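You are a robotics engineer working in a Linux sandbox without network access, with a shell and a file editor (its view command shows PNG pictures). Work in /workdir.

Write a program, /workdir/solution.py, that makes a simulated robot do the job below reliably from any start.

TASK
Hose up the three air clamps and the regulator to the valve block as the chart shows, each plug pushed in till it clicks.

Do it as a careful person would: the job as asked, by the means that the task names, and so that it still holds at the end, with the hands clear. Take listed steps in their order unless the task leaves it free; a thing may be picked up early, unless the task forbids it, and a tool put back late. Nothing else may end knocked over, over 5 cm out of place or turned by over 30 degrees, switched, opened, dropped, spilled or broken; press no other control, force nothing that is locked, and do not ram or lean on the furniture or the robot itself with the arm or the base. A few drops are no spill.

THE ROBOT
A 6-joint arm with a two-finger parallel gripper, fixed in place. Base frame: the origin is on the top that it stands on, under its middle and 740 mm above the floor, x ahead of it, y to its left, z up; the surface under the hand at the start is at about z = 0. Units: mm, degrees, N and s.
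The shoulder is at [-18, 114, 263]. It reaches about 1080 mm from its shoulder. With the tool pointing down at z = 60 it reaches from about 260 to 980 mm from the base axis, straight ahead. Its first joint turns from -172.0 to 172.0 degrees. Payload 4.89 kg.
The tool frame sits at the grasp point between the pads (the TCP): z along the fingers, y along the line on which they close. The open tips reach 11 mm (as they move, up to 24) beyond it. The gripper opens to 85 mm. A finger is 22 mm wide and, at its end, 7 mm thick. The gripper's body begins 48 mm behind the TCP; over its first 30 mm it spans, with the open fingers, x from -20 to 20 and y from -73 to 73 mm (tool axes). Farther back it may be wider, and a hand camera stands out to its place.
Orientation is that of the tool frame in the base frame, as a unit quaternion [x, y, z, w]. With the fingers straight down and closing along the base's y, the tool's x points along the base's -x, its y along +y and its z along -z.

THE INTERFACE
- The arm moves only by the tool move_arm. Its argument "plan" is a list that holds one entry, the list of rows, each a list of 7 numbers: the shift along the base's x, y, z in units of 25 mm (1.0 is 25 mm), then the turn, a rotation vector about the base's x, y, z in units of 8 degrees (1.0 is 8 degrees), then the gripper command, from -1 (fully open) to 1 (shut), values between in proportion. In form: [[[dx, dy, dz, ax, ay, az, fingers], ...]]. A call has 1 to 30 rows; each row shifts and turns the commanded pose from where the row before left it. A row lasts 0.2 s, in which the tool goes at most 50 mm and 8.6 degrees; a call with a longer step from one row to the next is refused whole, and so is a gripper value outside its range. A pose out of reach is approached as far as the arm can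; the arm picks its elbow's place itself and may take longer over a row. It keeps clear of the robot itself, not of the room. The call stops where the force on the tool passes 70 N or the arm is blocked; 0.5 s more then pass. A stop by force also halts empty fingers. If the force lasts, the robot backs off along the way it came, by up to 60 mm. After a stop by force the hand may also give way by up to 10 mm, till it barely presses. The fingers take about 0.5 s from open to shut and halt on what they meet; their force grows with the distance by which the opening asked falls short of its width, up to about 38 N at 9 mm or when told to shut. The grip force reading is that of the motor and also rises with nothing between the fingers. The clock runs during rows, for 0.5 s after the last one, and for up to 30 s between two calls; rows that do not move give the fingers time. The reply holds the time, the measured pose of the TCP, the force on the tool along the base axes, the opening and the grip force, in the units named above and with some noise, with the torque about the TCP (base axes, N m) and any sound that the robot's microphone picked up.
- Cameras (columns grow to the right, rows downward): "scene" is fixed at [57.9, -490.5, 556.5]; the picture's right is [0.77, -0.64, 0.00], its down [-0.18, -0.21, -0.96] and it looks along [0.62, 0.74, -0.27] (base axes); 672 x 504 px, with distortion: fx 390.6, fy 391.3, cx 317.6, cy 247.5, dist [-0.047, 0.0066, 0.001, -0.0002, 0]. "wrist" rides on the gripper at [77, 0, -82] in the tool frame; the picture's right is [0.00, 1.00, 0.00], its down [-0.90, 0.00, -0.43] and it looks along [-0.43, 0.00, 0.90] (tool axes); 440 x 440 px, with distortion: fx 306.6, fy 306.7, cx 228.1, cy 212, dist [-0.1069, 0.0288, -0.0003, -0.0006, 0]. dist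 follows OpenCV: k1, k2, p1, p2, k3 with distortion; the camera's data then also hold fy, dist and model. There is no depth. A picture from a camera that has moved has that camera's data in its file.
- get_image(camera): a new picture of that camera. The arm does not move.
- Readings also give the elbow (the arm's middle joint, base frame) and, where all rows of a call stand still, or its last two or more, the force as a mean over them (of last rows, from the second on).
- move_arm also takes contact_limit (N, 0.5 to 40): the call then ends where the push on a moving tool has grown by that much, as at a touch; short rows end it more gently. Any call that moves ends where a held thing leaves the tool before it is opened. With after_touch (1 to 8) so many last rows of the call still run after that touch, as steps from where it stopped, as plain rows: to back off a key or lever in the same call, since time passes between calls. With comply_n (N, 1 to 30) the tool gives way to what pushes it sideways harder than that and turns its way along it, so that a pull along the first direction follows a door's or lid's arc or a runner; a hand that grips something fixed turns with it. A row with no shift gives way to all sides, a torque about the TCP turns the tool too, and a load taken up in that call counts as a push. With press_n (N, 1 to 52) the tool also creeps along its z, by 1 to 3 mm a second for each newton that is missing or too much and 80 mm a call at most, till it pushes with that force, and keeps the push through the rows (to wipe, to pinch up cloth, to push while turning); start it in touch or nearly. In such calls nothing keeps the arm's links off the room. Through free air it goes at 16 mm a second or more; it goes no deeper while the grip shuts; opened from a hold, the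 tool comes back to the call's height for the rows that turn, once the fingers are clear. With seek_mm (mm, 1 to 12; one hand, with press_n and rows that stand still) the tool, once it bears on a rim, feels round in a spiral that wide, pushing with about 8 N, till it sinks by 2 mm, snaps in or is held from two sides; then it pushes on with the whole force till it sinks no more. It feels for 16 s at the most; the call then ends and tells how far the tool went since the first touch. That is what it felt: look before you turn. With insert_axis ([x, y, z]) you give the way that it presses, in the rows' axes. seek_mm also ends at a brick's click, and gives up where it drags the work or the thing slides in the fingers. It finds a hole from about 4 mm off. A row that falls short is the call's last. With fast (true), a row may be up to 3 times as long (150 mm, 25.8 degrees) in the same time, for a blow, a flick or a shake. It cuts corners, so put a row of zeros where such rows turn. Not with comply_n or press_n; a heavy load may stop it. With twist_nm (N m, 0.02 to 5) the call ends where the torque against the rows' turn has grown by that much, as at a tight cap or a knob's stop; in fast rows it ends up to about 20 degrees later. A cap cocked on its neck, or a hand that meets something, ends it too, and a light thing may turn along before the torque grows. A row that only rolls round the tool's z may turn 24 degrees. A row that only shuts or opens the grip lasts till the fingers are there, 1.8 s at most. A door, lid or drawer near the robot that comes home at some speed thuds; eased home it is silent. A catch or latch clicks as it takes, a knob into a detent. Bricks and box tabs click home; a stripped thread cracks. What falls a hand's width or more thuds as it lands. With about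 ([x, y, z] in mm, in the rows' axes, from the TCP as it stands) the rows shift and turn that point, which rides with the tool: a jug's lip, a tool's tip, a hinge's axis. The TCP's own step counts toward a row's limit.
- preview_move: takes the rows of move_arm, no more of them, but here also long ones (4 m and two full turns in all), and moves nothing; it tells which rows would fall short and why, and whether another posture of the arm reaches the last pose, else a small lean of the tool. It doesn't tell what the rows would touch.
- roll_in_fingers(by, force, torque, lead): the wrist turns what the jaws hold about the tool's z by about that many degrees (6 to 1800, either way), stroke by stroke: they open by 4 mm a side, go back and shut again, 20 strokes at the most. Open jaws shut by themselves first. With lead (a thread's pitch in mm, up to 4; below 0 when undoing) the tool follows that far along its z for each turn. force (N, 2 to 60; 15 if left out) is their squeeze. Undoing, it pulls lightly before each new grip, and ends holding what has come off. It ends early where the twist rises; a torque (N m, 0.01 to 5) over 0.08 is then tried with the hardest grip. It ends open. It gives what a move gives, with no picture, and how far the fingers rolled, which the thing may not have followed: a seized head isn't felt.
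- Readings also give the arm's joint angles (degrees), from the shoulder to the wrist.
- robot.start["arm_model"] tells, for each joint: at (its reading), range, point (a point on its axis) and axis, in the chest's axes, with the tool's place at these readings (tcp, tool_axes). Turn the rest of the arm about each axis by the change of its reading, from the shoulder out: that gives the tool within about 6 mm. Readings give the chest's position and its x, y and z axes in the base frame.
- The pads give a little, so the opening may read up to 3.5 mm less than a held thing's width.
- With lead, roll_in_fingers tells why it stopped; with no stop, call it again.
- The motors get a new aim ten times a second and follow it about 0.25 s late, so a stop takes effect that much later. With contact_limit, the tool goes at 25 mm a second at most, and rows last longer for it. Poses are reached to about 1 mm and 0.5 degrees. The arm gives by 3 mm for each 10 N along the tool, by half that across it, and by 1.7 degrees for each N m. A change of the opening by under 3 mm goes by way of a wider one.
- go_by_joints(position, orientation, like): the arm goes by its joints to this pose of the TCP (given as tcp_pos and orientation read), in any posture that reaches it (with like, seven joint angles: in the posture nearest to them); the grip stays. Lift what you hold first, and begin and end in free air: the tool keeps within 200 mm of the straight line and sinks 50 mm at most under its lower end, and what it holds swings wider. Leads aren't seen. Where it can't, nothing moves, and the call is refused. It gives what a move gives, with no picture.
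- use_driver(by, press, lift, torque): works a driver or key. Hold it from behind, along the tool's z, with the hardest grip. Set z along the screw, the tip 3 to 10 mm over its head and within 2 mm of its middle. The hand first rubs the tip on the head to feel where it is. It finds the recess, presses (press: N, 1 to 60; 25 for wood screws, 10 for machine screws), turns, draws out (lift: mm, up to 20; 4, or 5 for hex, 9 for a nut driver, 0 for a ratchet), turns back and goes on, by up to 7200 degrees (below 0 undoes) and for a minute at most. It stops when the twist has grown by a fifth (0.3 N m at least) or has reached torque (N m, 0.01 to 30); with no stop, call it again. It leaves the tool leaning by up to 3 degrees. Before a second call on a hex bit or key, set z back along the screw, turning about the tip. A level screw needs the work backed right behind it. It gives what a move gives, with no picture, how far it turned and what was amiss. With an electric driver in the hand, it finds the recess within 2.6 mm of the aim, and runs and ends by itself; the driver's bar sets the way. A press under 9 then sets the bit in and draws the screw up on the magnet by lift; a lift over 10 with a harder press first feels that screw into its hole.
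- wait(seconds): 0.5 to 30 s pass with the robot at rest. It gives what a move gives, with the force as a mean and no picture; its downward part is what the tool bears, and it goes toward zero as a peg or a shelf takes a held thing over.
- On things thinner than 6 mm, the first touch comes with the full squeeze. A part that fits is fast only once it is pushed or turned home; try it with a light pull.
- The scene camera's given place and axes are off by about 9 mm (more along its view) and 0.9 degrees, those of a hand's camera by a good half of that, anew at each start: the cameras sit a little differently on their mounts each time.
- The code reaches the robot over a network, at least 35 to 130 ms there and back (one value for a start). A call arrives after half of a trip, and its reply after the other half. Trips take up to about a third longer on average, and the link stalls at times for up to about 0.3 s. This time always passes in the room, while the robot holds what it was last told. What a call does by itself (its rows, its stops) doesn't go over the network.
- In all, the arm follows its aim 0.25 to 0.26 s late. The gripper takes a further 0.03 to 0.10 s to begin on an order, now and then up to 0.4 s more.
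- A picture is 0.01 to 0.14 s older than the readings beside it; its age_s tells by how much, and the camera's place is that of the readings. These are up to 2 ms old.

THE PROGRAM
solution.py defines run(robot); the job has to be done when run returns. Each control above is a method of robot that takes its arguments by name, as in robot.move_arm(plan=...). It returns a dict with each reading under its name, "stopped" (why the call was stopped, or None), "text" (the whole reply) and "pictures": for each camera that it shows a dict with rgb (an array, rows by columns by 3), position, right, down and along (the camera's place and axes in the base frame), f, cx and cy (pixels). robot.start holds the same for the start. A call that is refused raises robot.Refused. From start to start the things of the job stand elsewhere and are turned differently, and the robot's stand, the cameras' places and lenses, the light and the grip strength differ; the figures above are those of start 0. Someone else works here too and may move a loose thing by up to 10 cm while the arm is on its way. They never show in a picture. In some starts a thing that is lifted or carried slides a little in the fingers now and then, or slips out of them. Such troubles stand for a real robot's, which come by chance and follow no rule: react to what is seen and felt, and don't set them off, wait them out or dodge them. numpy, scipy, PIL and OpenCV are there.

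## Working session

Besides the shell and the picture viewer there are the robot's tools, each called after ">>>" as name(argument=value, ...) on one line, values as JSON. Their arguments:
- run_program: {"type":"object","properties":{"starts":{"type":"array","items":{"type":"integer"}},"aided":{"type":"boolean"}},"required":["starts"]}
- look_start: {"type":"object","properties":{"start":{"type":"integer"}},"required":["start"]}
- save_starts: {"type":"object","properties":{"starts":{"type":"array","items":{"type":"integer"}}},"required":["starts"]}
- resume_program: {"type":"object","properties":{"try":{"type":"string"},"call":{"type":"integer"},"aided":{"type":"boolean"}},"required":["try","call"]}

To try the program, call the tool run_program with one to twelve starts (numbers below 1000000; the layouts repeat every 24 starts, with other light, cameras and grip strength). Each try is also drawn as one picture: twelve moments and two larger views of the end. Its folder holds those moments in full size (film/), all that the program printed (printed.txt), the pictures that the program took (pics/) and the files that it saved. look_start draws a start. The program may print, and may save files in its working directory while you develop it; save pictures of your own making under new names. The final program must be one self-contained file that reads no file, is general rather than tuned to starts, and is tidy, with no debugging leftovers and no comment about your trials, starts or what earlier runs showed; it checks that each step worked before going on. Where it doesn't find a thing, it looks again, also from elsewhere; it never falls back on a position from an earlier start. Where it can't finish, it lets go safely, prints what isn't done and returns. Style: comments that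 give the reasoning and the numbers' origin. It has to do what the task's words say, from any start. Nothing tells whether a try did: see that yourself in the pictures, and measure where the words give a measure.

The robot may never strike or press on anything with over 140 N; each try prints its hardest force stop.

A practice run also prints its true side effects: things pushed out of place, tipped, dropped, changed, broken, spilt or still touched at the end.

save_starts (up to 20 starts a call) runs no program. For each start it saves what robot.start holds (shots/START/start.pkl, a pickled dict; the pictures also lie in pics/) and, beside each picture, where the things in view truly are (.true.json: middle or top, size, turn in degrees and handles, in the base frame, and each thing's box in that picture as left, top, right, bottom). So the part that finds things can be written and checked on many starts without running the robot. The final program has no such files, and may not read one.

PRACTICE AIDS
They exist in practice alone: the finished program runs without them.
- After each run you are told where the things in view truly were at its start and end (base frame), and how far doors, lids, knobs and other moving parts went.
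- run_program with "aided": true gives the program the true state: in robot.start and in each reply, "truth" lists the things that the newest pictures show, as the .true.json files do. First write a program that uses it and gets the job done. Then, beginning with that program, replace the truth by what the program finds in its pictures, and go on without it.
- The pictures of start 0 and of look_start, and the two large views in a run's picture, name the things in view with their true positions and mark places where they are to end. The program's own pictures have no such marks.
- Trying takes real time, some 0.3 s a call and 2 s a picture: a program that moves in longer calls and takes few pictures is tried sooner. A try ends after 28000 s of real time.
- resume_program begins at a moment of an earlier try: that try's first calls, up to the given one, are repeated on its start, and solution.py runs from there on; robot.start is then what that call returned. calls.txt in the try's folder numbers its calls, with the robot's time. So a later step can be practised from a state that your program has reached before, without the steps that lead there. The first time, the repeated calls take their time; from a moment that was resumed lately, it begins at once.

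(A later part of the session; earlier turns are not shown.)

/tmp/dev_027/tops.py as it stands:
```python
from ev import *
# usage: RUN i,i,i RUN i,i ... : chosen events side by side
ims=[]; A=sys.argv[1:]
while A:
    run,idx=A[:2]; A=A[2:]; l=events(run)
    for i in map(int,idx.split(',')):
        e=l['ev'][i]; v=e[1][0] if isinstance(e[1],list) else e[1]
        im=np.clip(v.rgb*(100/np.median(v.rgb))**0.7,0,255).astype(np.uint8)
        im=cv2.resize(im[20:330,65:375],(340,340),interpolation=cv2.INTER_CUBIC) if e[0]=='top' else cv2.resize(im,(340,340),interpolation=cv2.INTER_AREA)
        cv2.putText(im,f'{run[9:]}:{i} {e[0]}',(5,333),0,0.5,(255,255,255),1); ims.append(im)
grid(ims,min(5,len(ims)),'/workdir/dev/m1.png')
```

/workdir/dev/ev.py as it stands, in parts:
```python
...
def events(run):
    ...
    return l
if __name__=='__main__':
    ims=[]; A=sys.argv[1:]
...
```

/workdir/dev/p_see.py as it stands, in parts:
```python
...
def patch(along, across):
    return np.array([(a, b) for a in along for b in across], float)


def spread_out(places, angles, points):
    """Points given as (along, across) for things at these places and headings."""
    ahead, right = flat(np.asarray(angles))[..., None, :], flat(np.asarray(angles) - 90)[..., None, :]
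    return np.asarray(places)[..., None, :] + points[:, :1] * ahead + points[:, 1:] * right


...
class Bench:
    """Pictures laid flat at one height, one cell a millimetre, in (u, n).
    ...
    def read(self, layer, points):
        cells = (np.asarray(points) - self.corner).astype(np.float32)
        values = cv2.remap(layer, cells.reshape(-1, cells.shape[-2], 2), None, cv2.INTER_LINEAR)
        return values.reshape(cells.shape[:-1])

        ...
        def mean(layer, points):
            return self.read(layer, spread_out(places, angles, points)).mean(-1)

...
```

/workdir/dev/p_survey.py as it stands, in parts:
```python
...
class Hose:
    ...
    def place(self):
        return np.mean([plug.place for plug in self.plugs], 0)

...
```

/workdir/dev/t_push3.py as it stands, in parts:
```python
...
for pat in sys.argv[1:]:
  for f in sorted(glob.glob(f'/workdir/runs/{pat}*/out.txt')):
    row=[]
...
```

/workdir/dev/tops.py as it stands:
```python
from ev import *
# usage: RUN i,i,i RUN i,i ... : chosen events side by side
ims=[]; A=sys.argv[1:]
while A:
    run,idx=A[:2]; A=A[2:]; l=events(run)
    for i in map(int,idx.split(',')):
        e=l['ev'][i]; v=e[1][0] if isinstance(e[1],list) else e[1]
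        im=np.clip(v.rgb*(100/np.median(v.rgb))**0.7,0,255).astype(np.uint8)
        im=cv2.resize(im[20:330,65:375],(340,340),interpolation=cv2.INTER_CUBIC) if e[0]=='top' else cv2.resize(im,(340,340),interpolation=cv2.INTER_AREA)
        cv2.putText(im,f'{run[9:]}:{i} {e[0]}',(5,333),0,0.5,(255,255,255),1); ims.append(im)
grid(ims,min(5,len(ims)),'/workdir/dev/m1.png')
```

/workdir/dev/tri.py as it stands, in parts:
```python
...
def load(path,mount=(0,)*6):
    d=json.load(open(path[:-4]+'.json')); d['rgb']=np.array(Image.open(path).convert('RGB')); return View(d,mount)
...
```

View /workdir/dev/m1.png

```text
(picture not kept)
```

```bash
cd /workdir/dev; cat p_grasp.py p_survey.py
```

```text
from p_see import *  #DEV

# The edge of the shut fingertips that is lowest when the hand leans (tool frame), and their size.
FINGER_CORNER = np.array([-11.0, 0.0, 23.7])
FINGER_WIDTH, FINGER_THICKNESS = 22.0, 7.0
WEDGE_OPENINGS = (11, 17, 23)  # from just over a plug's top flat (8.5) to clear of its corners (17)
HOVER, SKIM = 70.0, 20.0  # heights of that edge: over the hanging hoses (54), over lying plugs (17)
WIDEST_HEADING = 135.0  # from facing the rail; beyond it the shorter way back could wind the wrist to its stop


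def gripper_hull(opening):
    """Points all over the fingers, their linkage, the body, the wrist and the camera (tool frame)."""
    points = []
    for back in np.r_[0:140:6, 165:320:30]:
        # Outline from the data sheet and the hand camera's view of the fingers.
        stations = [0, 20, 38, 50, 72, 95, 110, 140]
        outer = np.interp(back, stations, np.r_[opening / 2 + np.array([7, 9, 18, 32]), 55 + opening / 5, 66, 45, 45])
        half = np.interp(back, stations, [11, 11, 12, 14, 18, 20, 38, 45])
        for y in np.linspace(opening / 2 * (back < 50), outer, int(outer / 7) + 1):
            points += [(x, side * y, FINGER_CORNER[2] - back) for x in (-half, 0, half) for side in (-1, 1)]
    return np.vstack([points, CAMERA_AT + np.array(list(product((-15, 15), (-20, 0, 20), (-15, 15))))])


def room(rail, plugged, pose, opening):
    """Least distance (mm) from the gripper to the rail and to the plugs that are in it."""
    u, n, z = rail.local(pose[0] + pose[1].apply(gripper_hull(opening))).T
    # Front and top of the base plate, the blocks, the valves and the clamps, from their pictures.
    gaps = [np.maximum(front - n, z - top).min() for front, top in [(-10, 8), (0, 90), (5, 130), (20, 220)]]
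    for port in plugged:
        # The first 10 mm of tube behind the ferrule hardly give either.
        gaps.append(np.hypot(np.hypot(u - PORT_U[port], z - PORT_HEIGHT), np.minimum(n + 38, 0)).min() - HEX_HALF_WIDTH)
    return min(gaps)


@dataclass
class Grasp:
    """A way to take a plug. The fingers' lowest edge comes down at `place`, the hand heads along
    `angle`. Offsets from there: at `entry` it passes the hanging hoses, at `back` it starts its
    last descent (getting there shut), and at `way_out` it takes the plug up past them."""

    rail: Rail
    plug: Plug
    part: str  # "body", "stem" or "tube"; the last two only serve to lay it elsewhere
    cost: float
    place: np.ndarray
    angle: float
    lean: float
    opening: float
    forward: float = 0.0  # along the plug and its tube, from where it is held for plugging in
    tight: bool = False  # the fingers first have to wedge a neighbour aside
    raised: float = 0.0  # of what is gripped, over where it would lie on the bench
    roll: float = 0.0
    entry: np.ndarray = field(default_factory=lambda: np.zeros(2))
    back: np.ndarray = field(default_factory=lambda: np.zeros(2))
    way_out: np.ndarray = field(default_factory=lambda: np.zeros(2))
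    final: bool = False  # good enough to plug in with
    height: float = 0.0  # of the lowest edge over the bench when the fingers shut

    def pose(self, height, offset=0.0, place=None, angle=None):
        place, angle = self.place if place is None else place, self.angle if angle is None else angle
        turn = Rotation.from_rotvec(self.roll * heading(self.rail.yaw + angle), degrees=True) * hand(self.rail.yaw + angle, self.lean)
        lower_finger = (self.opening / 2 + FINGER_THICKNESS) * np.sin(np.radians(abs(self.roll)))
        return self.rail.at(*(place + offset), height + lower_finger) - turn.apply(FINGER_CORNER), turn

    def likeness(self, other):
        """1 for the same grasp of the same plug, a half for one of the same kind, else 0."""
        apart = abs(self.forward - other.forward)
        if np.linalg.norm(self.plug.place - other.plug.place) > 20 or (self.part, self.tight) != (other.part, other.tight) or apart > 60:
            return 0
        return 1 if apart < 15 * (self.part == "tube") + 3 and abs(wrap(self.angle - other.angle)) < 8 else 0.5

    def __repr__(self):  #DEV
        return f"[{self.part}{'!' * self.tight} a{(self.place-self.plug.place)@flat(self.plug.angle):.0f} l{self.lean} y{self.angle-self.plug.angle:.0f} r{self.roll} o{self.opening:.0f}{' z%d' % self.raised if self.raised else ''}{' slant' * int(self.back.any())} e{self.entry.round()}{'' if np.allclose(self.entry, self.way_out) else ' x' + str(self.way_out.round())} c{self.cost:.1f}]"  #DEV


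def grip_offset(lean):
    """Where the fingers' lowest edge goes along a plug, so that their front edge stays 4 mm behind
    the body's front and cannot meet the port before the plug clicks."""
    return HEX_HALF_LENGTH - 4 - FINGER_WIDTH * np.cos(np.radians(lean))


def footprint(along, lean, across):
    """What a finger covers within 13 mm of the bench, where it would meet a plug or a tube on a tube."""
    slope = np.tan(np.radians(max(lean, 1)))
    return patch(np.linspace(along - 13 * slope - 1, along + min(FINGER_WIDTH * np.cos(np.radians(lean)), 13 / slope) + 1, 9), across)


def fit_fingers(bench, taken, centre, angle, along, lean, half):
    """Place, opening and play of fingers that stand round something `half` wide at `centre` and
    clear of what is `taken`, or None."""
    across, free = np.arange(half + 2.5, half + 15, 0.5), []
    for side in (-1, 1):
        hit = bench.read(taken, spread_out(centre, angle, footprint(along, lean, side * across))).reshape(-1, len(across)).max(0) > 0.45
        free.append((across[hit.argmax()] if hit.any() else across[-1]) - FINGER_THICKNESS - 1)
    if min(free) < half + 1:
        return None
    return centre + along * flat(angle) + (free[1] - free[0]) / 2 * flat(angle - 90), sum(free), min(free) - half


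def handles(rail, bench, plug):
    """The grasps for which the fingers fit round the plug."""
    lying = cv2.blur(bench.lying, (3, 3))
    for lean, forward in product((45, 35, 25, 10, 0, -15), (0, -6, 7, 14)):
        along, cost = grip_offset(max(lean, 25)) + forward, abs(lean - 45) / 12 + abs(forward) / 10
        blocked = bench.read(lying, spread_out(plug.place, plug.angle, footprint(along, lean, (-17, -14, -11, 11, 14, 17)))).mean()
        yield Grasp(rail, plug, "body", cost + 4 + 25 * blocked, plug.at(along), plug.angle, lean, WEDGE_OPENINGS[-1], forward, True)
        for skew in (0, -10, 10, -20, 20, -30, 30):
            half = HEX_HALF_WIDTH * np.cos(np.radians(skew)) + HEX_HALF_LENGTH * abs(np.sin(np.radians(skew)))
            fit = fit_fingers(bench, lying, plug.place, plug.angle + skew, along, lean, half)
            if fit:
                yield Grasp(rail, plug, "body", cost + (skew / 12) ** 2 + (6.5 - fit[2]) / 3, fit[0], plug.angle + skew, lean, fit[1], forward)
    fit = fit_fingers(bench, lying, plug.place, plug.angle, HEX_HALF_LENGTH + 2, 0, TUBE_RADIUS)
    if fit:
        yield Grasp(rail, plug, "stem", 9 + (6.5 - fit[2]) / 3, fit[0], plug.angle, 0, fit[1])


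def depth_under(span, places):
    """How far (mm) places on the bench lie inside the V in which a hose hangs between two ports.
    Seen from above, its legs turn inwards 55 mm from the face and meet at 205 mm."""
    left, right = PORT_U[list(span)]
    u, n = np.moveaxis(np.asarray(places, float), -1, 0)
    return (right - left) / 2 * np.minimum((n + 205) / 150, 1) - abs(u - (left + right) / 2)


def hanging(bench, outward=0):
    """A test of how much hanging hose lies over an outline at given places and heading.
    With `outward` (1 or -1) the outline is also to be on that side of any hose near by."""
    aloft = cv2.blur(bench.first * (1 - cv2.dilate(bench.lying, np.ones((5, 5)))), (3, 3))
    if outward:
        aloft = cv2.dilate(aloft, np.ones((1, 46)), anchor=(0 if outward > 0 else 45, 0))

    def test(places, angle, outline):
        points = spread_out(places, np.full(len(places), angle), outline)
        return bench.read(aloft, bench.in_line(points, PORT_HEIGHT, bench.height)).max(-1) > 0.4

    return test


def fingertips(grasp, opening):
    half = opening / 2 + FINGER_THICKNESS + 1.5
    return patch(np.linspace(-4, FINGER_WIDTH * np.cos(np.radians(grasp.lean)) + 5, 9), np.linspace(-half, half, 13))


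def find_way_out(grasp, in_the_way):
    """The nearest offset at which the held plug rises clear of the hanging hoses and to which the
    fingers get without pushing one along. A hose that it lifted would be dragged to the port."""
    steps = patch(range(-60, 21, 4), range(-60, 61, 4))
    steps = steps[np.argsort(np.linalg.norm(steps, axis=1))]
    steps = steps[~in_the_way(grasp.plug.place + grasp.entry + steps, grasp.plug.angle, patch(range(-9, 34, 3), range(-9, 10, 3)))]
    for share in (1, 0.75, 0.5, 0.25):
        if len(steps):
            steps = steps[~in_the_way(grasp.place + grasp.entry + share * steps, grasp.angle, fingertips(grasp, 0))]
    return grasp.entry + (steps[0] if len(steps) else 0)


def find_way_in(grasp, plugged, in_the_way):
    """The grasp with a way down to it that meets neither the rail nor a hanging hose, or None."""
    def clear(heights, offset, opening):
        return all(room(grasp.rail, plugged, grasp.pose(grasp.raised + height, offset), opening) > 0.5 for height in heights)

    if not clear((1, 10, SKIM), 0, grasp.opening):
        # Along their own length the fingers get in under the plugs that are in the rail.
        back = -SKIM * np.tan(np.radians(grasp.lean)) * flat(grasp.angle)
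        if grasp.tight or not all(clear([1 + share * SKIM], share * back, grasp.opening) for share in (0, 0.5, 1)):
            return None
        grasp = replace(grasp, back=back, entry=back, cost=grasp.cost + 1)
    upwards = np.arange(SKIM, HOVER + 1 - grasp.raised, 10)
    over = grasp.raised > 20 or not in_the_way((grasp.place + grasp.back)[None], grasp.angle, fingertips(grasp, grasp.opening))[0]
    if over and clear(upwards, grasp.back, grasp.opening):
        return grasp
    offsets = patch(range(-40, 21, 4), range(-56, 57, 4))
    offsets = spread_out(grasp.back, grasp.angle, offsets[np.argsort(np.linalg.norm(offsets, axis=1))][1:])
    for offset in offsets[~in_the_way(grasp.place + offsets, grasp.angle, fingertips(grasp, 0))][:60]:
        if clear(upwards, offset, 0):
            return replace(grasp, entry=offset, cost=grasp.cost + 1 + np.linalg.norm(offset - grasp.back) / 20)
    return None


def best_grasp(arm, plugged, grasps, spoilt, in_the_way, serves=lambda grasp: True):
    """The cheapest of the grasps that serve and can be carried out, or None. Those like earlier ones that
    came to nothing (`spoilt`) cost more."""
    best, grasps = None, [grasp for grasp in grasps if abs(wrap(grasp.angle)) < WIDEST_HEADING]
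    for grasp in grasps:
        grasp.cost += 4 * (not grasp.final) + 4 * sum(grasp.likeness(other) for other in spoilt)
    for grasp in sorted(grasps, key=lambda each: each.cost):
        if best and grasp.cost >= best.cost:
            break
        if room(grasp.rail, plugged, grasp.pose(grasp.raised + 1), grasp.opening) > 0.5 and arm.reaches(grasp.pose(grasp.raised), grasp.pose(HOVER), bent=15):
            grasp = find_way_in(grasp, plugged, in_the_way)
            if grasp and not (best and best.cost < grasp.cost) and serves(grasp):
                best = grasp
    return best


def plan_grasp(arm, plugged, bench, plug, leans, spoilt, keep_out, outward, draped):
    """The best grasp of the plug itself, or None. `leans` are those with which its port can be
    reached, `keep_out` the spans that it had better not be lifted from, since its hose would then
    hook round theirs. If its tube is `draped` over other hoses, only its nose is on the bench."""
    raised, grasps = max(plug.height - AXIS_HEIGHT, 7 * draped), []
    for grasp, roll in product(list(handles(bench.rail, bench, plug)), (0, -6, -12)):
        on_body = grasp.part == "body"
        if on_body or not roll:
            final = on_body and not (roll or grasp.forward) and raised <= 14 and grasp.lean in leans
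            depth = max([depth_under(span, grasp.place) for span in keep_out], default=0)
            grasps.append(replace(grasp, raised=raised, roll=roll, final=final, cost=grasp.cost - roll / 3 + np.clip(depth / 4, 0, 10)))
    depth = max([depth_under(span, plug.place) for span in keep_out], default=-np.inf)
    for side in [outward] * int(-30 < depth < 35) + [0]:
        in_the_way = hanging(bench, side)
        best = best_grasp(arm, plugged, [replace(grasp) for grasp in grasps], spoilt, in_the_way)
        if best:
            return replace(best, way_out=find_way_out(best, in_the_way))
    return None
from p_grasp import *  #DEV


@dataclass
class Hose:
    plugs: list  # those in sight, the left one of the plain U first
    axis: float  # the heading from its bend to its plugs
    course: np.ndarray = None
    upper: Plug = None  # where its legs cross, the plug of the one on top

    def place(self):
        return np.mean([plug.place for plug in self.plugs], 0)

    def bend(self):
        return self.course[len(self.course) // 2]

    def __repr__(self):  #DEV
        return f"{self.plugs}{'' if not self.upper else 'X' + str(self.plugs.index(self.upper))}"  #DEV


class Survey:
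    """The bench from high up: the loose plugs, how their tubes run and what is in the ports."""

    def __init__(self, rail, views):
        self.rail, self.views = rail, views
        self.single = Bench(rail, views[:1])
        # A plug that has come to rest on other hoses is only sharp at its own height.
        self.levels = [Bench(rail, views, height) for height in (AXIS_HEIGHT, 19, 31, PORT_HEIGHT)]
        self.found, self.traced = {}, {}
        self.tethers = []  # the ports that hold a hose whose other end is still loose

    def plugs(self, colour):
        """The loose plugs of this colour."""
        if colour not in self.found:
            taken = [self.single.in_line((u, -HEX_HALF_LENGTH - gap), PORT_HEIGHT, 0) for port, u in enumerate(PORT_U)
                     if PORT_COLOUR[port] == colour and (gap := self.gap(port)) is not None]
            self.found[colour] = []
            # Higher up, bundles of hanging hose can pass for a plug, so more is asked there.
            plugs = [plug for level in self.levels for plug in level.plugs(colour)
                     if plug.height == AXIS_HEIGHT or plug.score > 0.72 + plug.height / 650]
            for plug in sorted(plugs, key=lambda plug: plug.height / 200 - plug.score):
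                spot = self.single.in_line(plug.place, plug.height, 0)
                if all(np.linalg.norm(spot - other) > 15 for other in taken):
                    taken.append(spot)
                    self.found[colour].append(plug)
        return self.found[colour]

    def shows(self, port):
        return all(view.sees(self.rail.at(PORT_U[port], [-12, -45], PORT_HEIGHT), 6).all() for view in self.views)

    def gap(self, port):
        """How far the body of the plug in this port stands off the face (mm), or None if it is empty."""
        level, u = self.levels[-1], PORT_U[port]
        backs = np.arange(16, 50, 0.5)
        filled = level.read(level.tint[PORT_COLOUR[port]], spread_out((u, 0), 0, patch(-backs, (-6, -3, 3, 6)))).reshape(-1, 4).mean(1)
        if filled[:12].mean() < 0.7:
            return None
        # The body's far end is seen 2 mm early, as the blur eats into it.
        return backs[np.argmax(filled < 0.4)] - 2 * HEX_HALF_LENGTH + 2

    def tube_costs(self, colour):
        """For each two ends (the loose plugs, then the tethers) the cost and course of a tube between them."""
        if colour not in self.traced:
            plugs = self.plugs(colour)
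            ends = [(plug.at(TUBE_START), plug.height, plug.angle + 180) for plug in plugs]
            ends += [((PORT_U[port], -37), PORT_HEIGHT, 180) for port in self.tethers if PORT_COLOUR[port] == colour]
            starts = [self.single.in_line(place, height, AXIS_HEIGHT) for place, height, _ in ends]
            ways = [self.single.follow(colour, start, end[2]) for start, end in zip(starts, ends)]
            costs, courses = np.zeros((len(ends), len(ends))), {}
            for i, j in combinations(range(len(ends)), 2):
                # A loose hose springs back to its U, so its ends are seldom far apart.
                cost, courses[i, j] = join(ways[i], ways[j])
                costs[i, j] = costs[j, i] = cost + np.linalg.norm(starts[i] - starts[j]) / (40 if j >= len(plugs) else 25)
                courses[j, i] = courses[i, j][::-1]
            courses.update({(i, i): way_to(way, len(way) - 1, 0) for i, way in enumerate(ways)})
            self.traced[colour] = costs, courses
        return self.traced[colour]

    def tube_height(self, colour, stretch, highest=32.0):
        """The height at which the other pictures agree best with the first on a stretch of tube."""
        rail, first = self.rail, self.views[0]
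        points = (stretch[:, None] + patch((-4, -2, 0, 2, 4), (-4, -2, 0, 2, 4))).reshape(-1, 2)
        weights, points = self.single.read(self.single.tint[colour], points), rail.at(*points.T, AXIS_HEIGHT)
        heights = np.arange(0, highest)
        lifted = first.at + (points - first.at) * ((rail.local(first.at)[2] - heights) / (rail.local(first.at)[2] - AXIS_HEIGHT))[:, None, None]
        agreement = sum(view.sample(view.tints[colour], lifted) @ weights for view in self.views[1:])
        return heights[ndimage.gaussian_filter1d(agreement, 1.5).argmax()]

    def hose(self, plugs, course):
        """The hose with these plugs, which are given the sides that they have in a plain U."""
        legs = [course[:len(course) // 2], course[:len(course) // 2 - 1:-1]]
        axis = wrap(bearing(plugs[0].place + plugs[1].place - 2 * legs[0][-1]) - 90)
        right = flat(axis - 90)
        if (plugs[1].place - plugs[0].place) @ right < 0:
            plugs, legs = plugs[::-1], legs[::-1]
        # Legs that only meet near the bend belong to a U that stands on edge there, which does no harm.
        gaps = np.linalg.norm(legs[0][:30, None] - legs[1][:30], axis=2)
        if gaps.min() > 6:
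            return Hose(plugs, axis, course)
        meet = np.unravel_index(gaps.argmin(), gaps.shape)
        before, after = ([leg[max(k + lo, 0):max(k + hi, 1)] for leg, k in zip(legs, meet)] for lo, hi in [(-10, -3), (4, 11)])
        if (after[1].mean(0) - after[0].mean(0)) @ right > 0:  # the traces have swapped legs at the crossing
            after.reverse()
        heights = [sum(self.tube_height(plugs[0].colour, stretch) for stretch in leg) for leg in zip(before, after)]
        print('  crossed', plugs, *heights)  #DEV
        return Hose(plugs[::-1], axis, course, plugs[np.argmax(heights)])

    def hoses(self, colour):
        """The hoses of this colour that are loose at both ends."""
        plugs, (costs, courses) = self.plugs(colour), self.tube_costs(colour)
        pairs = cheapest_pairing(costs, list(range(len(costs))))[1]
        return ([self.hose([plugs[i], plugs[j]], courses[i, j]) for i, j in pairs if j < len(plugs)]
                + [Hose([plug], plug.angle) for k, plug in enumerate(plugs) if k not in np.ravel(pairs)])

    def mate(self, port):
        """The loose plug at the other end of the hose that is in this port, and how much dearer the
        next best explanation of the picture is. None if no plug fits."""
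        colour = PORT_COLOUR[port]
        plugs, costs = self.plugs(colour), self.tube_costs(colour)[0]
        own = len(plugs) + [tether for tether in self.tethers if PORT_COLOUR[tether] == colour].index(port)
        others = [k for k in range(len(costs)) if k != own]
        totals = [costs[own, k] + cheapest_pairing(costs, [i for i in others if i != k])[0] for k in range(len(plugs))]
        totals.append(60 + cheapest_pairing(costs, others)[0])
        best, second = np.argsort(totals + [np.inf])[:2]
        print('  mate', *[(p, round(t), round(c)) for p, t, c in zip(plugs, totals, costs[own]) if t < min(totals) + 40], round(totals[-1]))  #DEV
        return (plugs[best], (totals + [np.inf])[second] - totals[best]) if best < len(plugs) else (None, 0)

    def course(self, plug):
        """Places, 5 mm apart, along the tube behind a plug, at least as far as its bend."""
        own, (costs, courses) = self.plugs(plug.colour).index(plug), self.tube_costs(plug.colour)
        pair = next((pair for pair in cheapest_pairing(costs, list(range(len(costs))))[1] if own in pair), (own, own))
        return courses[own, sum(pair) - own]

    def others(self, hose):
        """A map of where a tube would touch or cross any hose on the bench but this one."""
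        bench, rest = self.levels[0], self.levels[0].any.copy()
        for plug in hose.plugs:
            cv2.polylines(rest, [np.int32(self.course(plug) - bench.corner)], False, 0, 18)
            cv2.circle(rest, np.int32(plug.place - bench.corner).tolist(), 24, 0, -1)
        rest = np.max([rest] + [bench.tint[colour] for colour in COLOURS if colour != hose.plugs[0].colour], 0)
        return cv2.dilate(np.float32(cv2.blur(rest, (3, 3)) > 0.6), cv2.getStructuringElement(cv2.MORPH_ELLIPSE, (13, 13)))

    def leg_heights(self, hose):
        """For each plug, how high its leg rises on the way to the bend."""
        return [max(self.tube_height(plug.colour, self.course(plug)[k:k + 10], 60.0) for k in (5, 15, 25)) for plug in hose.plugs]

    def draped(self, plug):
        """Whether the tube climbs from this plug over a hanging hose. On a heap it stays under 20 mm."""
        return self.tube_height(plug.colour, self.course(plug)[4:14], 60.0) > 24

    def pinches(self, plug):
        """Grasps of the tube behind a plug. It may rise from the bench, so each stretch is taken at
        the height at which the pictures agree on it."""
        course, single = self.course(plug), self.single
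        levels = [Bench(self.rail, self.views, height) for height in (6, 16, 26)]
        for k in range(4, 40, 2):
            angle = bearing(course[k - 4] - course[k + 1]) - 90
            trials = spread_out(course[k], angle, patch([0], np.arange(-4, 4.1, 0.5)))
            fills = single.read(single.tint[plug.colour], spread_out(trials, np.full(len(trials), angle), patch(range(-4, 21, 4), (-3, 0, 3)))).mean(1)
            height = self.tube_height(plug.colour, course[k - 4:k + 2], 60.0)
            # Only a stretch that is in plain sight will do, and one below the hoses that are in.
            if fills.max() < 0.65 or height > 34:
                continue
            spot = single.in_line(trials[fills.argmax()], AXIS_HEIGHT, height)
            level = min(levels, key=lambda each: abs(each.height - height))
            for lean in (10, 35):
                fit = fit_fingers(level, level.lying, spot, angle, 0, lean, TUBE_RADIUS + 2.5)
                if fit:
                    cost = height / 8 + (6.5 - fit[2]) / 3
                    yield Grasp(self.rail, plug, "tube", cost, fit[0], angle, lean, fit[1], TUBE_START - 5 * k, raised=max(height - 12, 0))
```

```bash
cd /workdir/dev; cat > t_dbl.py <<'E'
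from ev import *
from multiprocessing import Pool
def one(d):
    run=os.path.basename(d); out=[]
    try: l=events(run)
    except Exception: return out
    t=open(d+'/out.txt').read()
    for f in os.listdir(d+'/ev'):
        if os.path.getsize(d+'/ev/'+f)>1.2e6*float(os.environ.get('K',1)): continue
        e=pickle.load(open(d+'/ev/'+f,'rb'))
        if e[0]!='hand': continue
        v,port,seen=e[1:]
        b=Bench(l['rail'],[v],PORT_HEIGHT)
        own=b.tint[seen.colour]
        w=b.read(own,spread_out(seen.place,seen.angle,patch((8,9,10,11),np.arange(-13,13.1,.5)))).reshape(4,-1).sum(1).mean()*.5
        ln=b.read(own,spread_out(seen.place,seen.angle,patch(np.arange(-19,19.1,.5),(-3,0,3)))).sum()/3*.5
        fo=np.max([b.tint[c] for c in COLOURS if c!=seen.colour],0)
        x=b.read(fo,spread_out(seen.place,seen.angle,patch(np.arange(-22,20,1),np.arange(-8,8.1,1)))).sum()
        out.append((run,int(f[:-4]),w,ln,x,seen.score,seen.place[0]-PORT_U[port],seen.place[1]+37))
    return out
if __name__=='__main__':
    ds=[d for p in sys.argv[1:] for d in glob.glob(f'/workdir/runs/{p}*')]
    R=sum(Pool(6).map(one,ds),[]); pickle.dump(R,open('/tmp/dbl.pkl','wb'))
    a=np.array([r[2:] for r in R]); print(len(a)); np.set_printoptions(precision=2,suppress=True)
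    print(np.percentile(a,[0,1,10,50,90,99,100],axis=0))
    for k in (2,3,4):
        print([ (r[0],r[1],*np.round(r[2:],1).tolist()) for r in sorted(R,key=lambda r:-r[k])[:7]])
E
ls -laS ../runs/034_start302/ev | awk '{print $5}' | sort -n | uniq -c | awk 'NR%12==0' | head -5; nproc; time python3 t_dbl.py 031 032 033 034
```

```text
     10 1744317
      2 1744701
2
647
[[  9.59  12.     0.     0.62  -4.5   -6.  ]
 [ 15.21  24.63   0.     0.78  -3.38  -4.  ]
 [ 15.91  25.85   0.19   0.89  -1.75  -2.  ]
 [ 17.07  27.41   1.47   0.96   0.     1.  ]
 [ 17.48  28.02   8.22   0.99   1.5    3.  ]
 [ 18.26  28.75  34.56   1.     3.     7.  ]
 [ 26.49  32.31 211.49   1.     4.5    9.  ]]
[('034_start300', 38, 26.5, 26.7, 1.7, 0.9, 2.0, 3.0), ('034_start302', 13, 20.1, 32.3, 5.6, 1.0, 2.5, 7.0), ('032_start267', 36, 18.6, 27.9, 2.0, 1.0, 2.0, 2.0), ('034_start302', 136, 18.4, 27.7, 1.4, 1.0, -1.5, -1.0), ('031_start240', 43, 18.4, 28.2, 19.7, 1.0, -0.5, 5.0), ('034_start292', 45, 18.4, 28.1, 3.6, 1.0, 1.0, 4.0), ('031_start230', 71, 18.3, 28.0, 8.0, 1.0, -0.5, 2.0)]
[('034_start302', 13, 20.1, 32.3, 5.6, 1.0, 2.5, 7.0), ('031_start232', 31, 17.2, 28.9, 0.6, 1.0, -1.8, 3.5), ('034_start329', 57, 17.4, 28.8, 7.1, 1.0, 0.2, 2.0), ('033_start270', 14, 17.8, 28.8, 0.8, 1.0, -2.5, -1.0), ('032_start267', 15, 17.7, 28.8, 1.5, 1.0, 1.5, -1.0), ('032_start269', 38, 17.7, 28.8, 5.6, 1.0, 1.0, 2.0), ('034_start310', 37, 17.9, 28.8, 13.2, 1.0, 0.5, 2.0)]
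[('034_start274', 26, 9.6, 12.0, 211.5, 0.6, -0.5, 5.0), ('034_start299', 59, 16.5, 25.4, 105.7, 0.9, -2.0, 1.8), ('034_start300', 60, 17.1, 27.1, 93.5, 1.0, 3.0, -2.0), ('031_start251', 71, 16.9, 26.2, 87.5, 0.9, -2.5, -1.0), ('034_start300', 54, 17.3, 27.8, 66.4, 1.0, 3.8, -2.8), ('033_start273', 23, 17.2, 26.7, 42.7, 1.0, 0.0, 3.0), ('032_start268', 11, 16.8, 27.6, 35.5, 1.0, -0.8, 2.2)]
real	0m10.118s
user	0m15.096s
sys	0m1.097s
```

```bash
cd /workdir/dev; python3 tops.py 034_start274 26 034_start299 59 034_start300 38,54,60 034_start304 0,1,3,5,26,29,35,37; python3 brief.py 034_start274:22-30 034_start304:24-40 | cut -c1-420; python3 brief.py 034_start208 | cut -c1-200 | head -70
```

```text
== 034_start274

#22 s211 mate (y(210,-30,23,z19), 19, 8) 90 level h7.5 w16.9 pick y(210,-28,28,z14) [body a-6 l45 o30 z7 x[-4. -4.] c0.0] h7.1 f0 w15.1 move lay [ 82. -150.] 70 10.5; 
#24 s271 mate (y(112,-142,66), 19, 9) 90 pick y(115,-143,67) [body a-5 l45 y-20 r0 o39 e[6. 0.] x[18. 8.] c4.1] h1.4 f1 w17.3 1B r0 OK; 
#27 s320 hose [b(263,-123,8), b(357,-124,-10)] 2 legs 5.0 4.0 pick b(262,-123,8) [body a-6 l45 o30 e[-4. -1.] x[-28. -13.] c1.2] h0.7 f4 w17.3 3A r0 False| True; 
== 034_start304

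#26 s320 hose [b(306,-199,-116), b(296,-220,-115)] 2 legs 43.0 14.0 options None None no grasp b(306,-199,-116) b(304,-198,-115) options None [tube a-46 l10 y4 r0.0 o26 c11.4] swing -112 0 0.0 29.2 4.3 pick b(296,-220,-115) [tube a-75 l10 y5 r0.0 o26 c11.2] h1.0 f2 w5.1 move; 
#29 s189 hose [b(280,-281,-145|0.69)] 3; 
#30 s229 hose [b(280,-282,-143|0.69)] 3 no grasp b(280,-282,-143|0.69) None; 
#32 s209 hose [b(280,-282,-143|0.70)] 3; 
#33 s155 hose [b(280,-282,-144|0.70)] 3 options None [tube a-162 l10 y44 r0.0 o26 z13 e[ -2. -12.] x[0. 0.] c18.8] pick b(280,-282,-144|0.70) [tube a-162 l10 y44 r0.0 o26 z13 e[ -2. -12.] x[0. 0.] c18.8] h10.1 f1 w5.1 move lay [ 448. -178.] -62 6.2 stopped [ 146. -186. 32.] [-3. 3. 1.]; 
#35 s262 hose [b(238,-346,142)] 2 pick b(240,-348,142) [body a-5 l45 y-10 r0 o35 c0.7] h-0.1 f1 w16.4 3A r0 BAD Traceback (most recent call last): File "solution.py", line 6, in run try: importlib.import_module(name).run(resume.Counting(robot)) ~~~~~~~~~~~~~~~~~~~~~~~~~~~~~~~~~^^^^^^^^^^^^^^^^^^^^^^^^ File "/workdir/dev/p_job.py; 
== 034_start208

#0 s421 hose [y(439,-108,-7), y(486,-113,-8)] 2; 
#1 s320 hose [b(340,-78,-31), b(319,-71,-8)]X0 3 options [body! a8 l45 o23 c12.9] [tube a-66 l10 y-0 r0.0 o26 z3 e[1. 9.] x[0. 0.] c14.3] wedge -0.5 f4 wedge -0.7 f4 pick b(339,-80,-31) [body! a8 l45 
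#3 s277 hose [b(334,-77,-26), b(314,-71,-5)]X0 4 options [body! a8 l45 o23 c13.3] [tube a-67 l35 y-0 r0.0 o26 z3 e[-2. 5.] x[0. 0.] c14.2] wedge -0.6 f4 wedge -0.8 f4 pick b(334,-80,-28) [body! a8 l45
#5 s316 hose [b(232,-201,16), b(292,-180,12)] 4 pick b(292,-180,11) [body a-6 l45 o30 c4.0] h0.3 f1 w17.5 move lay [ 388. -188.] -11 1.0; 
#7 s292 hose [b(260,-204,19), b(386,-189,-11)] 4; 
#8 s-187 hose [r(-236,-111,18), r(-191,-97,18)] 1; 
#9 s-86 hose [b(-51,-163,5), b(-8,-160,6)] 2; 
#10 s16 hose [y(13,-96,-7), y(-17,-100,21)]X0 3 pick y(14,-97,-8) [body a8 l45 o28 c6.2] h0.7 f0 w17.1 move lay [-67. -80.] 12 2.1; 
#12 s-12 hose [y(-67,-79,12), y(-10,-74,10)] 4; 
#13 s117 hose [b(102,-75,-33), b(131,-88,-26)] 3 pick b(102,-75,-32) [body a-6 l45 o30 c0.2] h0.3 f0 w17.5 carry stopped row 17: the held thing left the tool; the command [ 51. -55. 67.]; #16 1A b(63,
#19 s146 mate (b(148,-55,-34), 54, 7) 127; #20 1B y(226,-138,38); #23 ORANGE OPEN y(186,-34,-18); #26 ORANGE CLOSE b(149,-51,-33); 
#29 s320 hose [b(217,-27,-33), b(310,-117,-61)] 2 legs 10.0 18.0 swing -45 10 30.0 30.4 4.3 pick b(217,-27,-33) [tube a-196 l35 y2 r0.0 o26 c7.1] h0.3 f1 w5.2 move; 
#30 s173 hose [b(208,-114,23), b(280,-96,0,z19|0.82)] 2 legs 8.0 17.0 options [body! a-12 l45 o23 z28 x[ 20. -36.] c11.1] [tube a-93 l10 y14 r0.0 o26 z2 c13.5] swing 16 30 30.0 5.5 3.7 pick b(208,-114
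#32 s291 hose [b(234,-144,34), b(276,-112,24)] 2 legs 8.0 7.0 pick b(277,-112,22|0.84) [body a-6 l45 o30 e[ 8. -18.] x[ 16. -34.] c6.0] h1.1 f1 w17.1 move lay [ 356. -104.] 2 0.9; 
#34 s310 hose [b(234,-144,34), b(358,-102,-3)] 3 legs 7.0 4.0 wedge 15.1 f4 wedge 13.4 f3 pick b(234,-144,34|0.74) [body! a-6 l45 o23 e[ 22. -19.] x[ 34. -31.] c8.3] h14.5 f2 w22.4 MISS move; 
#37 s273 hose [b(237,-138,33), b(358,-102,-4)] 3 legs 9.0 5.0 pick b(233,-134,37|0.76) [body a-5 l45 y10 r0 o35 e[-15. 14.] c2.7] h14.2 f7 w35.0 MISS move; 
#40 s379 hose [b(237,-138,33), b(358,-102,-4)] 2 legs 7.0 4.0 options [body! a-6 l45 o23 e[-2. 3.] c12.3] [tube a-56 l10 y-1 r0.0 o26 c11.7] swing 17 0 0.0 1.7 1.3 pick b(358,-102,-4) [tube a-164 l10 
#42 s326 hose [b(236,-122,15), b(351,-116,-17)] 2 legs 8.0 5.0 pick b(236,-122,16) [body a-6 l45 o30 e[ 1. -4.] x[-7. 20.] c3.2] h1.7 f3 w17.7 carry stopped row 17: the force on the tool changed by as
#45 s277 hose [b(351,-146,-58), b(364,-187,-89)] 2 swing -81 -20 0.0 13.7 2.3 pick b(364,-187,-89) [tube a-185 l35 y14 r0.0 o26 e[-4. -1.] x[0. 0.] c6.6] h0.7 f1 w5.2 move; 
#46 s279 hose [b(201,-180,26|0.82), b(351,-201,-24)] 2 legs 17.0 29.0 wedge 18.7 f5 wedge 18.4 f5 pick b(202,-180,24) [body! a-6 l45 o23 e[4. 2.] x[16. 10.] c6.5] h19.9 f3 w23.7 MISS move stopped [ 20
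#49 s277 hose [b(202,-186,26|0.75), b(350,-201,-22)] 2 legs 16.0 27.0 pick b(202,-186,24) [body a8 l45 y10 r0 o33 e[10. -8.] c8.4] h17.6 f6 w34.5 MISS move; 
#52 s165 hose [b(192,-188,28|0.85), b(350,-201,-22)] 2 legs 16.0 27.0 pick b(192,-188,31) [body a-6 l45 o26 e[ 6. -10.] x[ 6. -26.] c4.9] h1.5 f3 w18.5 move lay [ 296. -196.] -3 1.5; 
#54 s394 hose [b(292,-190,4), b(339,-209,-4)] 2 pick b(340,-209,-4) [body a-6 l45 o30 c4.0] h0.6 f1 w17.4 move lay [ 355. -161.] -6 2.1; 
#56 s316 hose [b(294,-146,16), b(355,-160,-3)] 3 pick b(293,-146,8) [body a-6 l45 o30 e[ 1. -4.] x[ 5. -8.] c1.2] h1.0 f1 w17.1 3A r0 False| False on [-0.6 9.9 6.6] False home False lay [ 318. -106.] 
#61 s313 hose [b(322,-112,11), b(296,-136,11)]X0 4 pick b(322,-113,10) [body a-12 l45 o28 x[ 4. -4.] c5.4] h0.4 f1 w17.3 move lay [ 258. -176.] 14 7.6; 
#63 s334 hose [b(262,-172,22), b(298,-188,-1)] 2 pick b(299,-188,0) [body a-6 l45 o29 c4.3] h1.2 f1 w17.4 move lay [402. -76.] -12 2.2; 
#65 s288 hose [b(260,-116,62), b(402,-74,-5)] 3 legs 15.0 8.0 wedge 8.5 f3 wedge 5.8 f3 pick b(258,-116,62) [body! a-6 l45 o23 x[ -4. -16.] c5.7] h10.6 f1 w12.5 MISS move; 
#68 s316 hose [b(259,-116,63), b(401,-74,-4)] 3 legs 14.0 8.0 pick b(258,-116,62) [body a8 l45 o30 e[ 7. -4.] x[-13. -16.] c6.8] h0.8 f1 w17.3 move lay [347. -68.] 9 2.4 stopped [320. -71. 20.] [-4. -
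#70 s422 hose [b(319,-79,33), b(393,-88,-5)] 2 legs 11.0 4.0 pick b(319,-80,33) [body a-6 l45 o30 e[-7. -4.] x[-7. -8.] c1.4] h6.8 f4 w0.0 MISS move; 
#73 s421 hose [y(439,-108,-5), y(486,-113,-7)] 1 pick y(440,-110,-4) [body a-5 l45 y-10 r0 o35 e[-1. -4.] c1.9] h0.9 f1 w17.5 3B r0 False| True; 
#77 s326 mate (y(418,-117,-58), 10, 10) 80 pick y(416,-119,-59) [body a1 l45 o30 c4.7] h0.7 f1 w17.2 move lay [ 418. -165.] -71 2.8; 
#79 s266 mate (y(418,-162,-74), 31, 11) 100 pick y(416,-162,-74) [body a-5 l45 y-10 r0 o35 c0.7] h0.4 f0 w17.2 WHITE OPEN r0 False| False on [-0.9 12.3 1.7] False home True; #83 2B y(-10,-74,8); 
#86 s34 mate (y(-5,-92,50), 8, 8) 80 pick y(-4,-93,50) [body a-6 l45 o30 c0.0] h0.3 f1 w17.3 GREEN OPEN r0 False| True; 
#90 s-86 hose [b(-52,-163,5), b(-10,-160,7)] 1 legs 4.0 4.0 pick b(-9,-160,5) [body a-6 l45 o30 e[-4. -4.] x[ -4. -24.] c1.3] h1.4 f1 w17.3 2A r0 False| True; 
#94 s-2 mate (b(-54,-120,63), 15, 15) 80 pick b(-54,-120,61) [body a-6 l45 o30 e[-2. -3.] c1.2] h1.1 f1 w15.2 GREEN CLOSE r0 False| True; #98 P r(-190,-98,18); #101 REGULATOR OUT r(-180,-108,58); 
#104 s360; 
#105 s150; 
#106 s-80; 
#107 s320 hose [b(350,-68,21), b(392,-88,-6)] 2 legs 12.0 4.0 pick b(392,-88,-4) [body a-12 l45 o30 e[ 27. -10.] x[ 35. -10.] c7.1] h0.6 f1 w17.4 move lay [ 432. -120.] -10 2.9; 
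#109 s354 hose [b(362,-94,22), b(434,-120,-16)] 2 legs 12.0 4.0 pick b(362,-94,22) [body a-8 l35 o30 e[-16. 6.] c8.5] h0.5 f0 w17.3 3A r0 False| True; 
#113 s290 mate (b(354,-27,-32), 19, 19) 80 options None [tube a-124 l35 y22 r0.0 o26 z5 e[12. -2.] x[0. 0.] c16.2] pick b(354,-27,-32) [tube a-124 l35 y22 r0.0 o26 z5 e[12. -2.] x[0. 0.] c16.2] h3.0 f
#115 s230 mate (b(359,-25,-34), 21, 21) 80 options None [tube a-123 l35 y33 r0.0 o26 z5 c16.6] pick b(359,-25,-34) [tube a-123 l35 y33 r0.0 o26 z5 c16.6] h2.5 f1 w4.9 move lay [ 399. -145.] -68 15.4 s
#117 s350 mate (b(362,-25,-34), 20, 20) 80 options None [tube a-56 l35 y7 r0.0 o26 e[5. 2.] x[0. 0.] c12.9] pick b(362,-25,-34) [tube a-56 l35 y7 r0.0 o26 e[5. 2.] x[0. 0.] c12.9] h0.4 f3 w5.1 move la
#119 s290 mate (b(350,-26,-33), 20, 20) 80 options None [tube a-139 l35 y34 r0.0 o26 z3 e[8. 0.] x[0. 0.] c20.3] pick b(350,-26,-33) [tube a-139 l35 y34 r0.0 o26 z3 e[8. 0.] x[0. 0.] c20.3] h2.9 f0 w5
#121 s230 mate (b(376,-25,-37), 17, 17) 80 options None [tube a-57 l35 y3 r0.0 o26 e[-2. -3.] x[0. 0.] c13.2] pick b(376,-25,-37) [tube a-57 l35 y3 r0.0 o26 e[-2. -3.] x[0. 0.] c13.2] h0.1 f3 w5.4 mov
#123 s350 mate (b(368,-25,-40), 19, 19) 80 options None [tube a-56 l35 y8 r0.0 o26 e[-2. -3.] x[0. 0.] c13.2] pick b(368,-25,-40) [tube a-56 l35 y8 r0.0 o26 e[-2. -3.] x[0. 0.] c13.2] h0.3 f6 w4.5 mov
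#125 s290 mate (b(362,-25,-36), 17, 17) 80 options None [tube a-56 l35 y6 r0.0 o26 e[2. 3.] x[0. 0.] c12.7] pick b(362,-25,-36) [tube a-56 l35 y6 r0.0 o26 e[2. 3.] x[0. 0.] c12.7] h0.2 f4 w4.8 move la
#127 s230 mate (b(342,-27,-28), 21, 21) 80 pick b(341,-28,-28) [body a-5 l45 y30 r0 o42 slant e[ 1. -24.] c8.4] h3.7 f6 w18.1 move lay [358. -51.] -44 14.3; 
#129 s350 mate (b(370,-25,-34), 17, 17) 80 options None [tube a-46 l35.0 o26 c11.7] pick b(370,-25,-34) [tube a-46 l35.0 o26 c11.7] h0.2 f5 w4.7 move lay [ 298. -145.] -53 17.2 stopped [ 255. -175. 21
#131 s360; 
#132 s150; 
#133 s-80; 
#134 s290 mate (b(339,-28,-27), 21, 21) 80 pick b(340,-29,-28) [body a-5 l45 y30 r0 o42 slant e[ 1. -24.] c8.4] h1.1 f6 w18.6 move lay [331. -84.] -45 16.5; 
#136 s230 mate (b(361,-26,-32), 16, 16) 80 options None [tube a-48 l35.0 o26 e[-2. -3.] x[0. 0.] c13.2] pick b(361,-26,-32) [tube a-48 l35.0 o26 e[-2. -3.] x[0. 0.] c13.2] h0.6 f3 w5.4 move lay [393. 
#138 s350 mate (b(381,-31,-40), 17, 17) 80 pick b(381,-32,-40) [body a-5 l45 y30 r0 o42 e[-1. -4.] c7.5] h2.3 f2 w16.8 carry stopped row 16: the held thing left the tool; the command [379. -70. 64.]; 
#141 s290 mate (b(376,-25,-37), 17, 17) 80 options None [tube a-57 l35 y1 r0.0 o26 c12.0] pick b(376,-25,-37) [tube a-57 l35 y1 r0.0 o26 c12.0] h0.6 f3 w5.1 move lay [ 360. -113.] -56 19.7; 
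#143 s230 mate (b(360,-26,-34), 15, 15) 80 options None [tube a-58 l35.0 o26 z1 e[-2. -3.] x[0. 0.] c13.6] pick b(360,-26,-34) [tube a-58 l35.0 o26 z1 e[-2. -3.] x[0. 0.] c13.6] h-0.2 f3 w5.4 move lay
#145 s350 mate (b(346,-27,-32), 16, 16) 80 pick b(345,-28,-30) [body a-11 l45 y20 r0 o39 slant e[ -4. -24.] c9.6] h3.2 f7 w14.9 move; 
#147 s290 mate (b(252,-22,1,z31|0.81), 9, 9) 80 options [body! a-12 l45 o23 z21 c18.6] None wedge 13.9 f3 wedge 11.8 f4 pick b(254,-22,-6,z28) [body! a-12 l45 o23 z21 c18.6] h13.6 f2 w17.2 move lay [ 
#149 s230 mate (b(254,-44,-18,z19|0.76), 8, 8) 80 options [body a-6 l45 o30 z7 e[-1. -4.] c11.2] None level h3.3 w17.1 pick b(254,-43,-13,z14) [body a-6 l45 o30 z7 e[-1. -4.] c11.2] h1.1 f5 w17.1 WHIT
#152 s360; 
#153 s150; 
#154 s-80 All 7 hoses are connected as the chart shows, and every plug has clicked. RESULT 14 2996.1 ['thud', 'thud'] ; 
```

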